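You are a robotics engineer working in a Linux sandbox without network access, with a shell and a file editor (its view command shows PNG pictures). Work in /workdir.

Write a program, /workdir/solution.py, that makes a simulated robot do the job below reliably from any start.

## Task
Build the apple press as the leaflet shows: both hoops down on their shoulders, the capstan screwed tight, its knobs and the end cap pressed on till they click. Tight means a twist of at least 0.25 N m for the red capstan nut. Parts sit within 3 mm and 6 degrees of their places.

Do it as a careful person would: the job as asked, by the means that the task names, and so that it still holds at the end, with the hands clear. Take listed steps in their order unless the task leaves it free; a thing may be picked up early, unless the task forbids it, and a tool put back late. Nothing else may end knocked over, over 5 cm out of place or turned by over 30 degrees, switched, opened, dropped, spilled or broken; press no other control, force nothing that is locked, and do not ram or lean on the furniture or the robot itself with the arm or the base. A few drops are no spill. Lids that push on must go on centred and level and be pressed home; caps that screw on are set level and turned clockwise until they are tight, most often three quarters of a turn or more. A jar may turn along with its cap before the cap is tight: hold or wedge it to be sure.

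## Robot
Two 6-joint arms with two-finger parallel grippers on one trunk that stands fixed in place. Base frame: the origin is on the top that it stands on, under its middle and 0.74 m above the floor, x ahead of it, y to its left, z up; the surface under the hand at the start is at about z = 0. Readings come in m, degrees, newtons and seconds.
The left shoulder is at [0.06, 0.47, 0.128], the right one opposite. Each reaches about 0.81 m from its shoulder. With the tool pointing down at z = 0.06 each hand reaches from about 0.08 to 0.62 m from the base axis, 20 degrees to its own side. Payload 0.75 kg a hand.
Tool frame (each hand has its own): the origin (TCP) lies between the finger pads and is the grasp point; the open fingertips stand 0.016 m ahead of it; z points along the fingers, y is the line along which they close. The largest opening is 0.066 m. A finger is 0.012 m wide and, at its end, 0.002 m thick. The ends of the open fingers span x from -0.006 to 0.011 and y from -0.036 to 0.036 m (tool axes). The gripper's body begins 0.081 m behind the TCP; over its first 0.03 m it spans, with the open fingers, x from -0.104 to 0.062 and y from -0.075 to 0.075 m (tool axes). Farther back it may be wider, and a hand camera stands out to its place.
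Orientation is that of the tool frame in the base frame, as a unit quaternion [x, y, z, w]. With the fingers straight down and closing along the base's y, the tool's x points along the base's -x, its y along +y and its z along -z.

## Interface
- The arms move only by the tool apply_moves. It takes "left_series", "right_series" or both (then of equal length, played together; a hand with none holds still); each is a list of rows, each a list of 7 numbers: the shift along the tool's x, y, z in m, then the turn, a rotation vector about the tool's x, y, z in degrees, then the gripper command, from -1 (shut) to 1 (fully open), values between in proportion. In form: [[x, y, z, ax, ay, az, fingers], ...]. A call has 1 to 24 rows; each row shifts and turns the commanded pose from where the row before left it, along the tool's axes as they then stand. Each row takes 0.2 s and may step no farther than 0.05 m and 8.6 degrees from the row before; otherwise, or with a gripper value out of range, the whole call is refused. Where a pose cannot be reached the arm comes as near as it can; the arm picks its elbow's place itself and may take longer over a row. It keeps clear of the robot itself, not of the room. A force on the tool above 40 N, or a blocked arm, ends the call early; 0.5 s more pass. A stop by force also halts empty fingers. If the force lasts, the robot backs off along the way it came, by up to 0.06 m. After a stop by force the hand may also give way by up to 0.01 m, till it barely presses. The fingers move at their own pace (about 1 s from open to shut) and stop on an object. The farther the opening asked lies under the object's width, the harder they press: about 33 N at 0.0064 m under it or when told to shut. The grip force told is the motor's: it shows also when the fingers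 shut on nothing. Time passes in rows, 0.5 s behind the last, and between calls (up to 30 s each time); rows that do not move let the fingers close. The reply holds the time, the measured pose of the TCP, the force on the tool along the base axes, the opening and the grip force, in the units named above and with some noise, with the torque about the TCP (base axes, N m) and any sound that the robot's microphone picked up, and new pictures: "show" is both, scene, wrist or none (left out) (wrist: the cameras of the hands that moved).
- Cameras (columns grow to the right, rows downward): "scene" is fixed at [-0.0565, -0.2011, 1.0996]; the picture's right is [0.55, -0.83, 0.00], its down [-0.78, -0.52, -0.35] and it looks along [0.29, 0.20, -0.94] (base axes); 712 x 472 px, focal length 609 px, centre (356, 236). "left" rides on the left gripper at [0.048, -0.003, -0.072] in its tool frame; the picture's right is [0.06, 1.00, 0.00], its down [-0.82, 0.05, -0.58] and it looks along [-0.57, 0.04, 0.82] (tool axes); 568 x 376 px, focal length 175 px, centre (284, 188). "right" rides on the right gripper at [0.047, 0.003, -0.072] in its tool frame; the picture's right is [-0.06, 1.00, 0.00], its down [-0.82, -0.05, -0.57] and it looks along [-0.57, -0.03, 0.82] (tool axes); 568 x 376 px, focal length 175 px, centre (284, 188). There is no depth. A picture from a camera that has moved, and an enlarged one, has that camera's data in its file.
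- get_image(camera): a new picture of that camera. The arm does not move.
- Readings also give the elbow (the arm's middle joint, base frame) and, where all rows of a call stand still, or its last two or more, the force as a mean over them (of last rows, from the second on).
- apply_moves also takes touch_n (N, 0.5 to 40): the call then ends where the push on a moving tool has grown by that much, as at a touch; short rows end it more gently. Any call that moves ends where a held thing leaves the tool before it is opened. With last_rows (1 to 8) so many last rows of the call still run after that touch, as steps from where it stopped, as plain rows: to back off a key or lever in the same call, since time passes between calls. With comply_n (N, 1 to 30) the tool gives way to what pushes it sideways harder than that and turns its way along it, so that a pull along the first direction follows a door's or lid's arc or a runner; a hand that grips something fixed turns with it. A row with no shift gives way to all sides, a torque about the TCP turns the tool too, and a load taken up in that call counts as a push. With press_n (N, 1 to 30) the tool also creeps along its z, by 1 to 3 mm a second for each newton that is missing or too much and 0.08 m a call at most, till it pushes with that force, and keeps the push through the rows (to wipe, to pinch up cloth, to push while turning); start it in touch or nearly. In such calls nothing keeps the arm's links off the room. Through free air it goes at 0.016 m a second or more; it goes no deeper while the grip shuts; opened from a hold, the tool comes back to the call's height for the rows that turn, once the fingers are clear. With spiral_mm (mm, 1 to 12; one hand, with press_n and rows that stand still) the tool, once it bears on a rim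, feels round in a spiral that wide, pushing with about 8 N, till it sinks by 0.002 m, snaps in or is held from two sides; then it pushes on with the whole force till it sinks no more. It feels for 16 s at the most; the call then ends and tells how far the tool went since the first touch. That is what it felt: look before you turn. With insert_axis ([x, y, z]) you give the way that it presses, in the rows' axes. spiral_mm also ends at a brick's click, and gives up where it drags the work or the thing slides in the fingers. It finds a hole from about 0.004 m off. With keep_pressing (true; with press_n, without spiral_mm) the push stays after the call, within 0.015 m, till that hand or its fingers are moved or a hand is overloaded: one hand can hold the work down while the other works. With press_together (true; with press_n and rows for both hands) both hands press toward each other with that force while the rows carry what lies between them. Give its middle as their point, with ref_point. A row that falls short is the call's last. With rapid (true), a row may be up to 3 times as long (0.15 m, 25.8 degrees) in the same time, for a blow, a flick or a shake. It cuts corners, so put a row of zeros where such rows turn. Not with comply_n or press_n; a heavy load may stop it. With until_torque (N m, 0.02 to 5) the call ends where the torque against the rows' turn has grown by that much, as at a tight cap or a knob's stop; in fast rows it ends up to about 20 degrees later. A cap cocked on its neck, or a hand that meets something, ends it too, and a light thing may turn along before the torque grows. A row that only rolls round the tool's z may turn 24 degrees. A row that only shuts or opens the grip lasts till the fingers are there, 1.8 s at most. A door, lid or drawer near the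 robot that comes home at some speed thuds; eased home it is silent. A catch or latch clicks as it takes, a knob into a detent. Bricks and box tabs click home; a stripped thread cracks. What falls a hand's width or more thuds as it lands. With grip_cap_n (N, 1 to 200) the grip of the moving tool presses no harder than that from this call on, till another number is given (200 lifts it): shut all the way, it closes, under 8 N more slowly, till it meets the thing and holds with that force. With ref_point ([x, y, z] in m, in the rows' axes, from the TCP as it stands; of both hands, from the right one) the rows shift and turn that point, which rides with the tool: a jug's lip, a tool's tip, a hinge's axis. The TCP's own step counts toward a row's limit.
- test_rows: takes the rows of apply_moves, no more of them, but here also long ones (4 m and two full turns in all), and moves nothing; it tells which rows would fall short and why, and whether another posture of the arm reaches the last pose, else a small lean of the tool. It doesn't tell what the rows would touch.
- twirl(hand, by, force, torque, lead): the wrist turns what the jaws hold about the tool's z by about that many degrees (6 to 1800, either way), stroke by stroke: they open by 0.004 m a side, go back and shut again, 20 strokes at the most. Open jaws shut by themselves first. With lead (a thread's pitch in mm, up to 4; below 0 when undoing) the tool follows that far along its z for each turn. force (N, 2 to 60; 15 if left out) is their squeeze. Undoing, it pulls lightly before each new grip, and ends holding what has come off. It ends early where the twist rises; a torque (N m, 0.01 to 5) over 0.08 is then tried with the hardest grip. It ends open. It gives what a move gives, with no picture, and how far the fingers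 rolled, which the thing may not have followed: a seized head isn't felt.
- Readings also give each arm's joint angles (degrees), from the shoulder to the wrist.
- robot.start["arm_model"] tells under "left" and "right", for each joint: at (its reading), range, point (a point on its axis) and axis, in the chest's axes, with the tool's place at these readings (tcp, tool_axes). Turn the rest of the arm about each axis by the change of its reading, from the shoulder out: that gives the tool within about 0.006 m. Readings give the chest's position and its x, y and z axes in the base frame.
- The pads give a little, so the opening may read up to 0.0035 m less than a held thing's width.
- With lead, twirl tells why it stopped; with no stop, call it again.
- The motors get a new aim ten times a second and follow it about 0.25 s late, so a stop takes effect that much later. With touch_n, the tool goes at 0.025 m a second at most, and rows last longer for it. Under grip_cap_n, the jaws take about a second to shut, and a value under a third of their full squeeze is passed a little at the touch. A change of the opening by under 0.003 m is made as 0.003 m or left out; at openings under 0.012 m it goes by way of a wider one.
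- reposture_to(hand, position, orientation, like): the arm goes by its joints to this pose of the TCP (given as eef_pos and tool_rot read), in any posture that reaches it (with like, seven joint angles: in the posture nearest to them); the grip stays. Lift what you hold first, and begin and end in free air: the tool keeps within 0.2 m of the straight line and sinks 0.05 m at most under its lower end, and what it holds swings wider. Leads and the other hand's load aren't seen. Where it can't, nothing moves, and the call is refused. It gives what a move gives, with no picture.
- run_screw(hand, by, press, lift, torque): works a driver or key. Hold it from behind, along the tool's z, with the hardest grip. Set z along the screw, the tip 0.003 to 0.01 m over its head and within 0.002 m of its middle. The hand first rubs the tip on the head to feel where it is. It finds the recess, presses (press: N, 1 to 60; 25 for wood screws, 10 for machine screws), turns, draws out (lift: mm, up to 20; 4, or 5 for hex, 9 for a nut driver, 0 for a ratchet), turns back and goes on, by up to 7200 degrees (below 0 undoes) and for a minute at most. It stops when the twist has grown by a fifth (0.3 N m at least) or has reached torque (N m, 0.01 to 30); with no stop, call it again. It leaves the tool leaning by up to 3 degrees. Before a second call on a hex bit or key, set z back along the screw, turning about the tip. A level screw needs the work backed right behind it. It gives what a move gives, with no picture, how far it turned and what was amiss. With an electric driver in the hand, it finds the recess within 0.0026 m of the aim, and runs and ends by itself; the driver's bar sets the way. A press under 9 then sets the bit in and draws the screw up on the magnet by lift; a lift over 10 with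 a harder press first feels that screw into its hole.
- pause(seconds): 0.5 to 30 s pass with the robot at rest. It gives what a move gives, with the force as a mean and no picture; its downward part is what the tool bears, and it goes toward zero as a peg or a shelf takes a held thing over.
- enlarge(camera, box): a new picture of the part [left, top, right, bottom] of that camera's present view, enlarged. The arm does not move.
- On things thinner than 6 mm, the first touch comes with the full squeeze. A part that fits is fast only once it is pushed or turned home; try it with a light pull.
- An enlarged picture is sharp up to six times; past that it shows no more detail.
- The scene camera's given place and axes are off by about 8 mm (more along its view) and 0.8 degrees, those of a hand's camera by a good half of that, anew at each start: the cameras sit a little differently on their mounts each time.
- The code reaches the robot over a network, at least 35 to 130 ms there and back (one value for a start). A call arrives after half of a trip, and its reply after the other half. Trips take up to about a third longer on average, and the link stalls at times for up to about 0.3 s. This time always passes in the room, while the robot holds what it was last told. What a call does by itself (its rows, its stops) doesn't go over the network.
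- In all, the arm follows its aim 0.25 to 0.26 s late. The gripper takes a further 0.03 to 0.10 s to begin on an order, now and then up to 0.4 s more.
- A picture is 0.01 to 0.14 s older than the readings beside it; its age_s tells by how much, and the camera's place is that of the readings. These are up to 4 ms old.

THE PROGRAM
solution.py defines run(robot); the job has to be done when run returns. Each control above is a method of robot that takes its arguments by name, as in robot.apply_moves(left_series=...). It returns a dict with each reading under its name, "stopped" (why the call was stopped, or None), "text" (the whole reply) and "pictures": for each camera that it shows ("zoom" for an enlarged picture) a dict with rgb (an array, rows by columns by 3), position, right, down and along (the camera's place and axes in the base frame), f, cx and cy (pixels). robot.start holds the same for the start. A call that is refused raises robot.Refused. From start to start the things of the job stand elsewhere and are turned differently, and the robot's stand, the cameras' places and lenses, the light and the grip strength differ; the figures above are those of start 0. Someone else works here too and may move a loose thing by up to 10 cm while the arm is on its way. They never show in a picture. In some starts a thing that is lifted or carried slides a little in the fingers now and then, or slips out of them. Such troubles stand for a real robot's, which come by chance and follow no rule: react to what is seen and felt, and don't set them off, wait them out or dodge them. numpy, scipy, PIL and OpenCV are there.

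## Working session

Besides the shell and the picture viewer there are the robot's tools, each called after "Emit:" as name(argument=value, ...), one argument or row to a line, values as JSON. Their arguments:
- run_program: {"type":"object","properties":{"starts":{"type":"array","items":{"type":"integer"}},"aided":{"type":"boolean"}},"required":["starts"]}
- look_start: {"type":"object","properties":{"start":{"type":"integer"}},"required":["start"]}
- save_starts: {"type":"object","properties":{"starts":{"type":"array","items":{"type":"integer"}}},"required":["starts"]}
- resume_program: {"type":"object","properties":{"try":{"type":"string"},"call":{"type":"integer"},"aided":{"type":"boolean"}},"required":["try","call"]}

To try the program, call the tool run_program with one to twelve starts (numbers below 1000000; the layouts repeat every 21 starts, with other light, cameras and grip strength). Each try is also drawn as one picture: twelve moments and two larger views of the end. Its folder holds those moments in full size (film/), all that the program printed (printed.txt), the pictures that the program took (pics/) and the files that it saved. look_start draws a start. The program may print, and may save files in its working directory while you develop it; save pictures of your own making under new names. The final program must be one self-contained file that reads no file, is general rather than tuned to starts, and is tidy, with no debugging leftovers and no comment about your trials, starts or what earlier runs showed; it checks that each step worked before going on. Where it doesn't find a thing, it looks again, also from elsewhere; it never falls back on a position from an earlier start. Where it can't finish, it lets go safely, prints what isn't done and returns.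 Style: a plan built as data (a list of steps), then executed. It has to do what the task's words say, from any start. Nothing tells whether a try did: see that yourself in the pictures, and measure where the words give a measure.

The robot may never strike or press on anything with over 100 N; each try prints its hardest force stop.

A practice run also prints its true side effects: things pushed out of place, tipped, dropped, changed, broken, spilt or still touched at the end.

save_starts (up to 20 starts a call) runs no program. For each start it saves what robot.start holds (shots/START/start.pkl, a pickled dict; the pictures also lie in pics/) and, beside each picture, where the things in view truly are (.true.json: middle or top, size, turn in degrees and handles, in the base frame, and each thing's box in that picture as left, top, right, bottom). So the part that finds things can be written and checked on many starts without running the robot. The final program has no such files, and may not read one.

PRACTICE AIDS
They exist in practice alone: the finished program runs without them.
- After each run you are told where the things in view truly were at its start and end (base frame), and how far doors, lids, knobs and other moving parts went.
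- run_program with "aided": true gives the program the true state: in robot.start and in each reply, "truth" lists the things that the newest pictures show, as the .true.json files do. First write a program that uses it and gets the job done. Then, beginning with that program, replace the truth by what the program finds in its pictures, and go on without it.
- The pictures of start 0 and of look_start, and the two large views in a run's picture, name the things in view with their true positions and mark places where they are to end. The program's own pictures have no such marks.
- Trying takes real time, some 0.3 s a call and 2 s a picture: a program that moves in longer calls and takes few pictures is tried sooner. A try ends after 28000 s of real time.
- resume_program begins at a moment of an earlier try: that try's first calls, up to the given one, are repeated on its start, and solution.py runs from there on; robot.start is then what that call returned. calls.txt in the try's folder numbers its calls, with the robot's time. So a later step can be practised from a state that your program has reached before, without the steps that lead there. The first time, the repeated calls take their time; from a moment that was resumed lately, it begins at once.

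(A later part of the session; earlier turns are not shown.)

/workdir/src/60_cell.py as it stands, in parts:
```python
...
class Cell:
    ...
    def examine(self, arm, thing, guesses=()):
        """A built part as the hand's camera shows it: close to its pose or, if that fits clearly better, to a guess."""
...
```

```bash
cd /workdir
grep -h "truth\|heard" runs/02[2-9]_start0/log.txt runs/03[01]_start0/log.txt | cut -c1-420 | tail -14; grep -h "stopped in row" runs/026_start0/log.txt | cut -c1-500; sed -n 2,16p runs/029_start0/log.txt | grep -v miss | cut -c1-200; python3 - <<'EOF'
import glob,cv2,numpy as np
fs=['/workdir/runs/029_start0/dbg/0721_examine.jpg',sorted(glob.glob('/workdir/runs/045_start21/dbg/*examine.jpg'))[-1]]
cv2.imwrite('/tmp/a.png',np.hstack([cv2.resize(cv2.imread(f),(850,564),interpolation=cv2.INTER_CUBIC) for f in fs]))
EOF
```

```text
438 740s truth [('red press', [-10.0, 0.0, 86.0], 0), ('oak stave', [57.0, 0.0, 75.0], 0), ('oak stave', [-55.0, -1.0, 75.0], 0), ('oak stave', [1.0, -56.0, 75.0], 0), ('oak stave', [38.0, 39.0, 75.0], 0), ('oak stave', [-1.0, 55.0, 75.0], 1), ('oak stave', [-38.0, -40.0, 75.0], 0), ('oak stave', [-40.0, 39.0, 75.0], 0), ('oak stave', [41.0, -39.0, 75.0], 0), ('steel dra', [1.0, 0.0, 35.0], 0), ('black hoo', [-0.0, -
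466 798s truth [('steel dra', [1.0, 1.0, 35.0], 0), ('black hoo', [0.0, -0.0, 67.0], 0), ('silver ho', [1.0, 2.0, 107.0], 0), ('wooden pr', [0.0, -0.0, 58.0], 0)]
494 861s truth [('steel dra', [1.0, 0.0, 35.0], 0), ('black hoo', [-0.0, -1.0, 67.0], 0), ('silver ho', [1.0, 1.0, 107.0], 0), ('wooden pr', [1.0, -1.0, 58.0], 0), ('round bee', [-0.0, -0.0, 86.0], 0)]
518 902s truth [('steel dra', [1.0, -1.0, 35.0], 0), ('black hoo', [-0.0, -2.0, 67.0], 0), ('silver ho', [1.0, 0.0, 107.0], 0), ('wooden pr', [-0.0, -2.0, 58.0], 0), ('round bee', [1.0, 0.0, 114.0], 0), ('round bee', [-0.0, -1.0, 86.0], 0)]
541 948s truth [('steel dra', [1.0, 0.0, 35.0], 0), ('black hoo', [0.0, -1.0, 67.0], 0), ('silver ho', [1.0, 1.0, 107.0], 0), ('wooden pr', [0.0, -1.0, 58.0], 0), ('round bee', [1.0, 1.0, 114.0], 0), ('round bee', [0.0, 0.0, 86.0], 0), ('brass thr', [1.0, 0.0, 133.0], 0)]
563 982s truth [('steel dra', [1.0, 0.0, 35.0], 0), ('black hoo', [-0.0, -1.0, 67.0], 0), ('silver ho', [1.0, 1.0, 107.0], 0), ('wooden pr', [-0.0, -1.0, 58.0], 0), ('round bee', [1.0, 1.0, 114.0], 0), ('round bee', [-0.0, 0.0, 86.0], 0), ('brass thr', [1.0, 0.0, 133.0], 0)]
592 1007s truth [('steel dra', [1.0, -0.0, 35.0], 0), ('black hoo', [-0.0, -1.0, 67.0], 0), ('silver ho', [1.0, 1.0, 107.0], 0), ('wooden pr', [1.0, -1.0, 58.0], 0), ('round bee', [1.0, 1.0, 114.0], 0), ('round bee', [-0.0, -0.0, 86.0], 0), ('brass thr', [2.0, -0.0, 133.0], 0), ('red capst', [1.0, -0.0, 163.0], 0)]
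717 1280s truth [('steel dra', [-0.0, 0.0, 35.0], 0), ('black hoo', [-0.0, -1.0, 67.0], 0), ('silver ho', [-0.0, 1.0, 107.0], 0), ('wooden pr', [-0.0, -1.0, 58.0], 0), ('round bee', [-0.0, 1.0, 114.0], 0), ('round bee', [-0.0, 0.0, 86.0], 0), ('brass thr', [1.0, 0.0, 132.0], 0)]
779 1362s truth [('steel dra', [-16.0, -1.0, 35.0], 0), ('black hoo', [-17.0, -3.0, 67.0], 0), ('silver ho', [-15.0, -1.0, 107.0], 0), ('wooden pr', [-17.0, -1.0, 58.0], 0), ('round bee', [-16.0, -1.0, 114.0], 0), ('round bee', [-16.0, -1.0, 86.0], 0), ('brass thr', [-16.0, -2.0, 132.0], 0)]
757 1346s truth [('steel dra', [1.0, 1.0, 35.0], 0), ('black hoo', [1.0, -0.0, 67.0], 0), ('silver ho', [1.0, 2.0, 107.0], 0), ('wooden pr', [1.0, -0.0, 58.0], 0), ('round bee', [1.0, 2.0, 114.0], 0), ('round bee', [1.0, 1.0, 86.0], 0), ('brass thr', [2.0, 1.0, 132.0], 0)]
750 1354s   apply r n=6  p=[395.9 -37.7 205.3] F=[ 1.1   1.82 18.74] T=[-0.07  0.07 -0.03] o=7.0 heard: snap
787 1421s   apply r n=6  p=[297.9   0.3 203.6] F=[ 0.3   0.43 21.43] T=[ 0.03 -0.03  0.02] o=6.4 heard: snap
823 1486s   apply r n=6  p=[347.5 -17.9 197.4] F=[ 0.74  1.49 17.12] T=[-0.19  0.09  0.03] o=5.8 heard: snap
833 1499s truth [('steel dra', [1.0, 1.0, 35.0], 0), ('black hoo', [-0.0, -0.0, 67.0], 0), ('silver ho', [1.0, 2.0, 107.0], 0), ('wooden pr', [1.0, -0.0, 58.0], 0), ('round bee', [1.0, 2.0, 114.0], 0), ('round bee', [-0.0, 1.0, 86.0], 0), ('brass thr', [1.0, 1.0, 132.0], 0)]
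678 1234s   apply r n=19 {'until_torque': 0.4} p=[348.5 -20.5 152.4] F=[ 0.1 -0.1 -0.3] T=[-0.08  0.07 -0.6 ] o=30.7 stopped in row 7 (right hand): the torque grew by the amount asked; the commanded pose is now the measured one
678 1234s turned -224.2567960803801 down -1.1684294053774802 stopped in row 7 (right hand): the torque grew by the amount asked; the commanded pose is now the measured one
679 1235s XX 3 0.8 Tz 0.34 Fz 3.9 o 30.4 None
680 1236s   apply r n=3  p=[348.3 -20.6 152.5] F=[0.84 0.22 7.74] T=[ 0.05 -0.07  0.39] o=30.4 
680 1236s XX 6 4.0 Tz 0.39 Fz 7.7 o 30.4 None
681 1238s   apply r n=3  p=[348.3 -20.8 152.5] F=[0.99 0.66 9.15] T=[-0.26 -0.09  0.41] o=30.4 
681 1238s XX 9 6.9 Tz 0.41 Fz 9.2 o 30.4 None
682 1239s   apply r n=3  p=[348.3 -20.9 152.5] F=[-0.31 -1.85  7.76] T=[-0.1  -0.19  0.43] o=30.4 
682 1239s XX 12 9.7 Tz 0.43 Fz 7.8 o 30.4 None
683 1240s   apply r n=3  p=[348.1 -21.  152.5] F=[-0.39 -2.05  4.38] T=[0.08 0.04 0.58] o=30.4 
683 1240s XX 15 12.4 Tz 0.58 Fz 4.4 o 30.4 None
684 1242s   apply r n=3  p=[348.  -20.9 152.4] F=[6.48 9.53 4.56] T=[-0.66  0.26  0.47] o=30.4 
```

View /tmp/a.png

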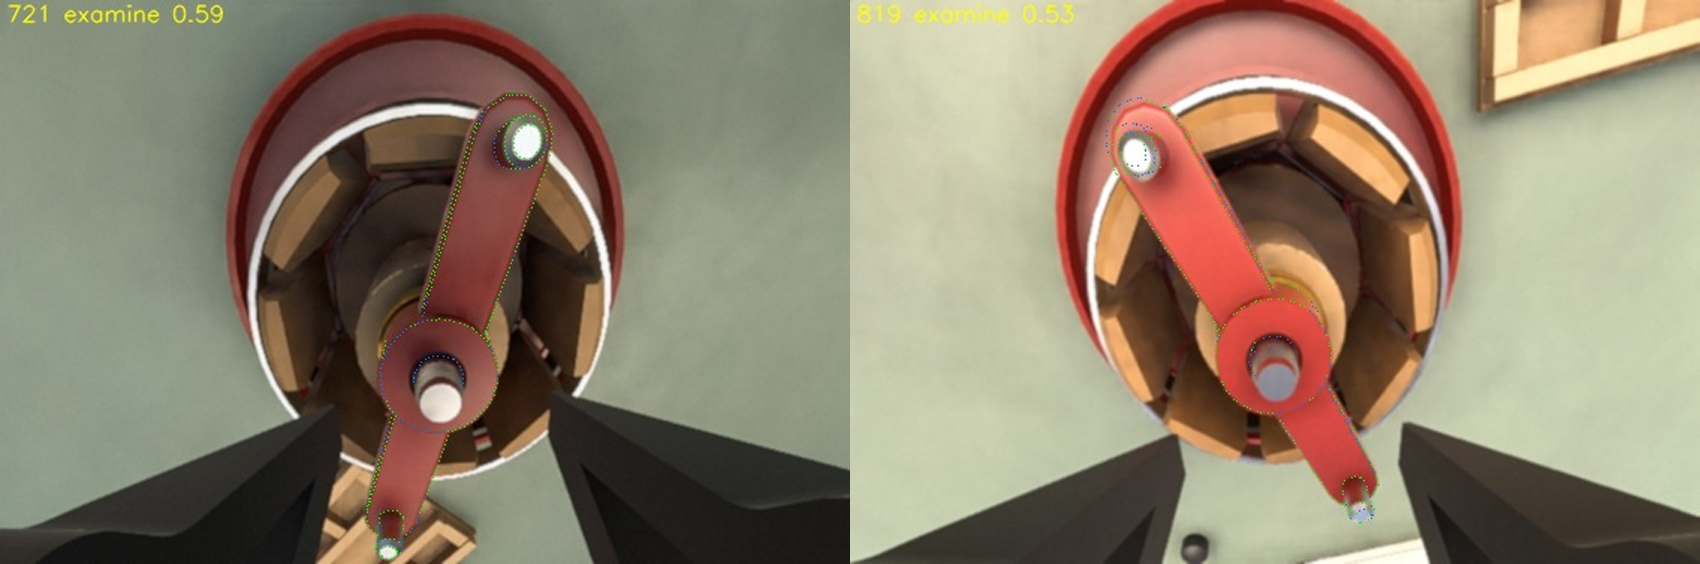

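```bash
cd /workdir && cat src/75_screw.py && cat x/e44.py && cat xx.sh && cat build.py
```

```text
# ---------------------------------------------------------------- the capstan

STROKE = np.arange(0, 331, 7.5) * DEG
PITCH, HUB, NUT_TIGHT = 0.00175, 0.031, 0.137
HUB_GRASPS = grasps((0, 0, 13), HUB / MM, (0, 180, -20, 20, 160, 200), np.arange(-40, 41, 10) * DEG)


def round_spindle(cell, tool, angle, sink=0.0):
    """The tool's pose after a clockwise turn with the nut."""
    return about(cell.pan.pose[:3, 3], flat(0, 0, -angle, -sink - PITCH * angle / (2 * np.pi))) @ tool


def span(cell, arm, tool):
    """How far an arm can turn the nut from this pose."""
    poses = np.array([round_spindle(cell, tool, angle) for angle in STROKE])
    joints = arm.joints_for(poses)
    easy = (strain(arm, poses) < 4) & (joints[:, 2] > 33 * DEG) & (joints[:, 4] < 115 * DEG)
    return STROKE[max(np.append(easy, False).argmin() - 1, 0)]


def measure_nut(cell, nut, seen):
    """Takes over how the nut is turned and, in part, how high it stands."""
    if seen.rating < SHOWN:
        raise Trouble('the capstan does not show on the spindle')
    height = max(nut.pose[2, 3] + 0.35 * (seen.pose[2, 3] - nut.pose[2, 3]), NUT_TIGHT)
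    nut.pose = cell.pan.pose @ flat(0, 0, yaw_of(inv(cell.pan.pose) @ seen.pose), height)


def grip_hub(cell, nut):
    """Takes the nut's hub with the hand that gets the longest stroke; at the end, close behind the nut's arms.

    If the nut shows poorly from where the hand waits, it is measured once from above.
    """
    holds, doubted = list(itertools.product(cell.arms, HUB_GRASPS)), False
    for _ in range(5):
        planned, late = nut.pose, nut.pose[2, 3] < NUT_TIGHT + 0.001
        options = [(arm, planned @ grasp.pose) for arm, grasp in holds]
        costs = [6 + 0.7 * grasp.penalty - span(cell, arm, planned @ grasp.pose) - late * grasp.pose[0, 1] * grasp.pose[1, 1]
                 for arm, grasp in holds]
        arm, pose = station(cell, options, costs, HUB + APPROACH)
        seen = cell.examine(arm, nut, SPINS)
        if seen.rating > SURE - 0.03:
            measure_nut(cell, nut, seen)
        elif not doubted:
            measure_nut(cell, nut, see(cell, nut))
            doubted = True
        turned = wrap(yaw_of(nut.pose @ inv(planned)), np.pi)
        if abs(turned) < 10 * DEG and np.linalg.norm(arm.miss(pose)) < 1.3 * HOVER:
            close_on(arm, nut, Grasp(inv(nut.pose) @ shift(*(nut.pose - planned)[:3, 3]) @ pose, HUB))
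            return arm
    raise Trouble('no hand got a good hold on the capstan')


def wind(cell, arm, nut):
    """Turns the gripped nut as far as the arm goes, gently where it is nearly down; tells whether it is tight."""
    start = arm.tool()
    whole = span(cell, arm, start)
    free = np.clip((nut.pose[2, 3] - NUT_TIGHT - 0.0012) / PITCH * 2 * np.pi, 0, whole)
    angles = np.r_[np.arange(0, free, 7.5 * DEG), np.arange(free, whole + 1e-6, 3.5 * DEG)][1:]
    poses = [round_spindle(cell, start, angle, min(0.003, 0.008 * angle)) for angle in angles]
    tight = bool(poses and arm.follow(arm.joints_for(np.array(poses)), free=False, until_torque=0.35)) and tighten(cell, arm)
    if tight:
        arm.lean(PAD, np.zeros(3), rows=2)
    nut.pose = round_spindle(cell, nut.pose, (0.1 - yaw_of(arm.tool() @ inv(start))) % (2 * np.pi) - 0.1)
    return tight


def tighten(cell, arm):
    """Turns on in small steps till the twist stays well over what is asked; tells whether it got there.

    Where the nut sticks, the hand eases off and tries again, since the whole press would turn under more twist.
    """
    start, angle, twists = arm.tool(), 0.0, [0.0]
    while min(twists[-6:]) < 0.58 and sum(twist > 1.25 for twist in twists) < 5:
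        angle += (1.5 if twists[-1] < 1.25 else -3) * DEG
        joints = arm.joints_for(round_spindle(cell, start, angle, 0.002))
        if len(twists) > 100 or not arm.allows(joints) or joints[2] < 28 * DEG or arm.follow([joints] * 3, free=False):
            return False
        twists.append(arm.torque[2])
    return True


def screw_down(cell, nut):
    """Screws the nut down stroke by stroke, and tightens it."""
    seen = see(cell, nut)
    if seen.rating < SHOWN:
        cell.built.remove(nut)
    measure_nut(cell, nut, seen)
    for _ in range(45):
        arm = grip_hub(cell, nut)
        tight = wind(cell, arm, nut)
        let_go(arm, APPROACH)
        if tight:
            measure_nut(cell, nut, see(cell, nut))
            if nut.pose[2, 3] < NUT_TIGHT + 0.004:
                return
    raise Trouble('the capstan did not get tight on the washer')

def truth_yaws(cell):
    c = cell.where
    r = cell.robot.enlarge(camera='scene', box=[c[0] - 12, c[1] - 8, c[0] + 12, c[1] + 8])
    return ' '.join(f"{t['name'].split()[-1][:4]} {t['yaw']:.0f}" for t in r.get('truth', []) if 'pan' in t['name'] or 'capstan' in t['name'])
def experiment(cell):
    nut = cell.built[-1]
    pic = Picture(cell.robot.get_image(camera='scene')['pictures']['scene']); pic.pose = pic.told @ cell.askew
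    cell.where = pic.project(nut.middle).tolist()
    arm = grip_hub(cell, nut); start = arm.tool(); log('XX span', span(cell, arm, start) / DEG, yaw_of(inv(cell.pan.pose) @ nut.pose) / DEG, truth_yaws(cell))
    angle, high = 0.0, 0
    for k in range(120):
        angle += (8 if angle < 60 * DEG else STEP) * DEG
        joints = arm.joints_for(round_spindle(cell, start, angle, SINK))
        if not arm.allows(joints, -2 * DEG): break
        s = arm.follow([joints] * 3, free=False); t = arm.torque[2]; high += t > 1.5
        log('XX', f'{angle / DEG:.0f} {-yaw_of(arm.tool() @ inv(start)) / DEG % 360:.1f} Tz {t:.2f} Fz {arm.force[2]:.0f} o {arm.opening * 1000:.1f}', s or '', truth_yaws(cell) if k % 4 == 0 or t > .4 else '')
        if s or high > 1: break
    arm.lean(PAD, np.zeros(3), rows=2); let_go(arm, APPROACH); cell.examine(arm, nut, SPINS); log('XX', truth_yaws(cell))
STEP, SINK = 2, 0.002
grep "XX\|heard\|Trace\|Error" $1/log.txt | cut -d' ' -f4- | cut -c1-200 | sed 's/  */ /g' | awk '{l=$0; if (match(l,/pan .*/)) {r=substr(l,RSTART); l=substr(l,1,RSTART-1); n=split(r,a," "); o=""; for(i=1;i<n;i+=2){k=a[i]""i; if(p[k]!=a[i+1]){o=o" "a[i]" "a[i+1]; p[k]=a[i+1]}}; l=l o}; printf "%s | ", l} NR%3==0{print ""}'
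import sys,glob,base64
# python3 build.py [NN] [extra.py ...] [state.pkl] : src modules (+ extras) -> solution.py
A=sys.argv[1:]; upto=[a for a in A if a.isdigit()]
mods=[f for f in sorted(glob.glob('/workdir/src/[0-9]*.py')) if not upto or int(f.split('/')[-1][:2])<=int(upto[0])]
s=''.join(open(f).read() for f in mods+[a for a in A if a.endswith('.py')])
for a in A:
    if a.endswith('.pkl'): s+='\nSTATE=%r\n'%base64.b64encode(open(a,'rb').read())
open('/workdir/solution.py','w').write(s); compile(s,'solution.py','exec')
```

```bash
cd /workdir; ls runs | tail -40
```

```text
036_start16
036_start17
036_start18
036_start19
036_start20
036_start23
036_start25
036_start27
036_start28
036_start32
036_start34
036_start36
040_start21
040_start22
040_start24
040_start26
040_start28
040_start29
040_start30
040_start31
040_start33
040_start35
040_start37
040_start38
041_start39
041_start40
041_start41
041_start42
041_start43
041_start44
041_start45
041_start46
041_start47
041_start48
041_start49
041_start58
042_start21
043_start21
044_start21
045_start21
```

```bash
cd /workdir && ls runs | grep -E "^02[5-9]|^03[0-1]"; ls runs/029_start0; grep -v "^$" runs/029_start0/log.txt | cut -c1-170 | tail -90
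```

```text
025_start0
026_start0
027_start0
028_start0
029_start0
030_start0
031_start0
calls.txt
dbg
film
film.png
kp.txt
log.txt
pics
printed.txt
solution.py
747 1324s   apply r n=3  p=[348.2 -13.8 160.2] F=[4.45 3.06 3.2 ] T=[-0.02 -0.23  1.66] o=36.0 
747 1324s     miss [-1.52 -1.5  -1.34] q [-0.02 -0.1   0.44  0.19  0.23  3.06] at [ 57.  40.  43.   1.  96. -12.]
747 1324s XX 66 63.0 Tz 1.66 Fz 3.2 o 36.0 None
748 1326s   apply r n=3  p=[348.1 -14.3 160.4] F=[ 5.67  5.03 -0.81] T=[ 0.16 -0.07  1.53] o=36.8 
748 1326s     miss [-1.2  -1.03 -1.56] q [-0.02 -0.06  0.41  0.19  0.1   2.85] at [57. 40. 43.  1. 97. -8.]
748 1326s XX 69 66.2 Tz 1.53 Fz -0.8 o 36.8 None
749 1327s   apply r n=3  p=[348.4 -15.9 160.6] F=[ 5.22  4.6  -1.09] T=[ 0.09 -0.12  1.58] o=36.8 
749 1327s     miss [-1.29  0.51 -1.76] q [ 0.07  0.21 -0.03  0.2   0.13  2.74] at [57. 39. 43.  1. 96. -5.]
749 1327s XX 72 69.4 Tz 1.58 Fz -1.1 o 36.8 None
750 1328s   apply r n=3  p=[348.3 -16.4 160.6] F=[ 2.14 -3.78  5.63] T=[ 0.06 -0.08  1.92] o=36.8 
750 1328s     miss [-1.01  0.93 -1.78] q [ 0.11  0.18  0.02  0.08 -0.06  3.42] at [57. 39. 43.  1. 97. -3.]
750 1328s XX 75 71.7 Tz 1.92 Fz 5.6 o 36.8 None
751 1330s   apply r n=3  p=[348.1 -15.5 160.6] F=[-0.14 -6.77  3.56] T=[0.22 0.01 1.89] o=38.6 
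751 1330s     miss [-0.61 -0.04 -1.81] q [ 0.02 -0.08  0.5   0.09 -0.31  3.41] at [57. 40. 43.  1. 97. -0.]
751 1330s XX 78 74.6 Tz 1.89 Fz 3.6 o 38.6 None
752 1331s   apply r n=3  p=[347.5 -15.2 160.9] F=[5.57 4.34 1.47] T=[-0.04 -0.15  1.64] o=38.6 
752 1331s     miss [ 0.17 -0.41 -2.1 ] q [-0.03  0.11  0.21 -0.03 -0.08  3.2 ] at [57. 39. 43.  1. 96.  3.]
752 1331s XX 81 77.8 Tz 1.64 Fz 1.5 o 38.6 None
753 1332s   apply r n=3  p=[347.2 -15.  160.8] F=[ 1.51 -1.51  7.43] T=[0.31 0.18 1.87] o=38.6 
753 1332s     miss [ 0.62 -0.75 -2.01] q [-0.05  0.07  0.26 -0.14 -0.11  3.39] at [57. 39. 43.  1. 96.  6.]
753 1332s XX 84 80.6 Tz 1.87 Fz 7.4 o 38.6 None
754 1333s   apply r n=3  p=[347.1 -14.9 160.7] F=[ 0.65 -2.35  5.53] T=[-0.07 -0.04  1.9 ] o=38.9 
754 1333s     miss [ 0.9  -0.96 -1.94] q [-0.16  0.01  0.35  0.05 -0.18  3.67] at [57. 39. 43.  1. 96.  9.]
754 1333s XX 87 83.2 Tz 1.90 Fz 5.5 o 38.9 None
755 1334s   apply r n=3  p=[346.5 -14.7 161. ] F=[4.02 3.85 0.4 ] T=[ 0.07 -0.02  1.67] o=38.9 
755 1334s     miss [ 1.67 -1.25 -2.25] q [-0.2   0.04  0.36 -0.07 -0.24  2.86] at [57. 39. 43.  1. 96. 12.]
755 1334s XX 90 86.9 Tz 1.67 Fz 0.4 o 38.9 None
756 1336s   apply r n=3  p=[346.4 -14.5 161.1] F=[3.57 3.24 4.05] T=[0.22 0.12 1.65] o=38.9 
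756 1336s     miss [ 1.96 -1.54 -2.36] q [-0.28  0.2   0.1   0.02  0.02  3.05] at [57. 39. 44.  1. 96. 15.]
756 1336s XX 93 89.7 Tz 1.65 Fz 4.0 o 38.9 None
757 1337s   apply r n=3  p=[346.3 -15.  161.1] F=[-0.68 -4.63  5.41] T=[ 0.01 -0.15  1.82] o=38.9 
757 1337s     miss [ 2.2  -1.19 -2.37] q [-0.23  0.15  0.19 -0.11 -0.18  3.64] at [57. 39. 44.  1. 96. 18.]
757 1337s XX 96 92.1 Tz 1.82 Fz 5.4 o 38.9 None
758 1338s   apply r n=3  p=[346.2 -14.5 160.9] F=[-0.7  -3.02  6.32] T=[0.22 0.02 1.75] o=39.4 
758 1338s     miss [ 2.44 -1.83 -2.2 ] q [-0.35  0.07  0.3   0.07 -0.16  3.03] at [57. 39. 44.  1. 96. 21.]
758 1338s XX 99 95.6 Tz 1.75 Fz 6.3 o 39.4 None
759 1339s   apply r n=3  p=[346.2 -14.5 160.9] F=[ 1.24 -0.81  3.88] T=[-0.11 -0.17  1.75] o=39.7 
759 1339s     miss [ 2.58 -1.98 -2.21] q [-0.29  0.01  0.41 -0.16 -0.25  3.21] at [57. 39. 44.  1. 96. 24.]
759 1339s XX 102 98.5 Tz 1.75 Fz 3.9 o 39.7 None
760 1341s   apply r n=3  p=[346.1 -14.5 161.2] F=[5.25 7.25 4.35] T=[-0.12 -0.03  1.56] o=39.7 
760 1341s     miss [ 2.81 -2.16 -2.51] q [-0.36  0.33 -0.11 -0.07  0.24  3.  ] at [57. 39. 44.  1. 95. 27.]
760 1341s XX 105 101.6 Tz 1.56 Fz 4.3 o 39.7 None
761 1342s   apply r n=3  p=[346.3 -15.1 161.2] F=[-3.47 -8.47  2.01] T=[ 0.4  -0.06  1.8 ] o=39.7 
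761 1342s     miss [ 2.73 -1.73 -2.54] q [-0.35 -0.09  0.65  0.01 -0.54  3.19] at [57. 39. 44.  1. 96. 30.]
761 1342s XX 108 104.5 Tz 1.80 Fz 2.0 o 39.7 None
762 1343s   apply r n=3  p=[346.  -14.8 161.3] F=[5.4  6.35 3.25] T=[-0.03 -0.07  1.67] o=39.7 
762 1343s     miss [ 3.14 -2.19 -2.64] q [-0.4   0.21  0.14 -0.03 -0.03  3.28] at [57. 39. 44.  1. 96. 33.]
762 1343s XX 111 107.3 Tz 1.67 Fz 3.2 o 39.7 None
763 1344s   apply r n=3  p=[346.1 -15.1 161.3] F=[ 0.15 -1.94  7.86] T=[ 0.26 -0.01  1.78] o=39.7 
763 1344s     miss [ 3.15 -2.07 -2.65] q [-0.47  0.18  0.19  0.16 -0.11  3.28] at [57. 39. 44.  1. 96. 36.]
763 1344s XX 114 110.3 Tz 1.78 Fz 7.9 o 39.7 None
764 1346s   apply r n=3  p=[345.8 -15.5 161. ] F=[-2.35 -7.3   3.88] T=[ 0.1  -0.16  1.96] o=40.0 
764 1346s     miss [ 3.53 -1.87 -2.37] q [-0.4   0.03  0.41 -0.08 -0.42  3.97] at [57. 39. 44.  1. 96. 38.]
764 1346s XX 117 112.6 Tz 1.96 Fz 3.9 o 40.0 None
765 1347s   apply r n=3  p=[345.6 -15.4 161.2] F=[5.2  7.48 4.26] T=[-0.2  -0.02  1.54] o=39.7 
765 1347s     miss [ 3.78 -2.2  -2.57] q [-0.43  0.42 -0.25 -0.12  0.23  2.86] at [57. 38. 45.  1. 95. 42.]
765 1347s XX 120 116.7 Tz 1.54 Fz 4.3 o 39.7 None
766 1348s   apply r n=3  p=[345.6 -15.8 161.3] F=[-3.94 -9.05  1.35] T=[ 0.28 -0.16  1.63] o=39.7 
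766 1348s     miss [ 3.87 -1.98 -2.71] q [-0.41  0.13  0.29 -0.15 -0.33  2.85] at [57. 39. 45.  1. 95. 45.]
766 1348s XX 123 119.7 Tz 1.63 Fz 1.4 o 39.7 None
767 1349s   apply r n=3  p=[345.5 -15.5 161.1] F=[1.17 0.59 8.53] T=[-0.07  0.04  1.84] o=39.7 
767 1349s     miss [ 4.05 -2.48 -2.52] q [-0.49  0.01  0.46 -0.07 -0.4   3.25] at [57. 39. 45.  1. 95. 48.]
767 1349s XX 126 122.3 Tz 1.84 Fz 8.5 o 39.7 None
768 1351s   apply r n=3  p=[345.4 -16.  161.3] F=[3.05 3.45 0.61] T=[ 0.04 -0.14  1.7 ] o=40.0 
768 1351s     miss [ 4.21 -2.16 -2.72] q [-0.47  0.23  0.1  -0.1  -0.17  2.94] at [57. 38. 45.  1. 95. 51.]
768 1351s XX 129 125.6 Tz 1.70 Fz 0.6 o 40.0 None
769 1352s   apply r n=3  p=[345.3 -15.8 161. ] F=[0.92 0.19 7.38] T=[ 0.24 -0.05  1.79] o=40.0 
769 1352s     miss [ 4.34 -2.54 -2.44] q [-0.56  0.24  0.03  0.04 -0.04  3.14] at [58. 38. 45.  1. 95. 54.]
769 1352s XX 132 128.3 Tz 1.79 Fz 7.4 o 40.0 None
770 1353s   apply r n=3  p=[345.5 -16.  160.9] F=[-1.89 -5.36  3.94] T=[ 0.08 -0.17  1.89] o=40.3 
770 1353s     miss [ 4.21 -2.52 -2.36] q [-0.5   0.15  0.19 -0.08 -0.17  3.73] at [58. 38. 45.  1. 95. 56.]
770 1353s XX 135 130.8 Tz 1.89 Fz 3.9 o 40.3 None
771 1354s   apply r n=3  p=[345.3 -15.7 160.7] F=[ 2.73  2.73 10.59] T=[-0.43  0.03  1.96] o=40.6 
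771 1354s     miss [ 4.41 -3.06 -2.17] q [-0.61  0.29 -0.11  0.08  0.2   3.73] at [58. 38. 46.  1. 95. 59.]
771 1354s XX 138 133.7 Tz 1.96 Fz 10.6 o 40.6 None
772 1356s   apply r n=3  p=[345.  -16.2 160.6] F=[-2.63 -5.81  3.02] T=[ 0.16 -0.21  1.81] o=40.6 
772 1356s     miss [ 4.74 -2.76 -2.09] q [-0.54  0.21  0.03 -0.14 -0.05  3.23] at [58. 38. 46.  1. 95. 63.]
772 1356s XX 141 137.2 Tz 1.81 Fz 3.0 o 40.6 None
773 1357s   apply r n=3  p=[344.8 -15.9 160.5] F=[-0.74 -2.59  6.45] T=[ 0.15 -0.12  2.05] o=40.6 
773 1357s     miss [ 4.94 -3.24 -2.03] q [-0.68  0.12  0.17  0.11 -0.1   3.52] at [58. 38. 46.  1. 95. 66.]
773 1357s XX 144 139.8 Tz 2.05 Fz 6.5 o 40.6 None
774 1358s   apply r n=2  p=[344.7 -15.8 160.6] F=[2.3 1.7 0.9] T=[ 0.1  -0.17  0.95] o=39.7 
774 1358s     miss [ 0.08 -0.12 -0.11] q [-0.01 -0.02  0.06 -0.   -0.03  1.5 ] at [58. 38. 46.  1. 95. 64.]
775 1359s   apply r n=1  p=[344.5 -15.4 160.7] F=[3.06 4.36 1.53] T=[-0.03  0.01  0.05] o=54.8 
776 1362s   apply r n=9  p=[343.  -16.2 206. ] F=[-2.7 -4.8 -3.1] T=[ 0.   -0.01 -0.07] o=54.8 
776 1362s     miss [ 1.21 -0.12 -0.06] q [-0.04 -0.3   0.57 -0.21 -0.57  0.01] at [ 58.  42.  29.   1. 107.  65.]
777 1362s sight pan 0.20 tool moved [0. 0. 0.] [-0.  0. -0.] thing [0. 0.] 0.0
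777 1362s examine capstan 0.09 moved [0. 0. 0.][-0.  0.  0.] at [  0.68   0.6  135.09][ -0.08  -0.84 155.66]
779 1362s truth [('steel dra', [-16.0, -1.0, 35.0], 0), ('black hoo', [-17.0, -3.0, 67.0], 0), ('silver ho', [-15.0, -1.0, 107.0], 0), ('wooden pr', [-17.0, -1.0, 58.0], 
779 1362s cpu 2.028645129
```

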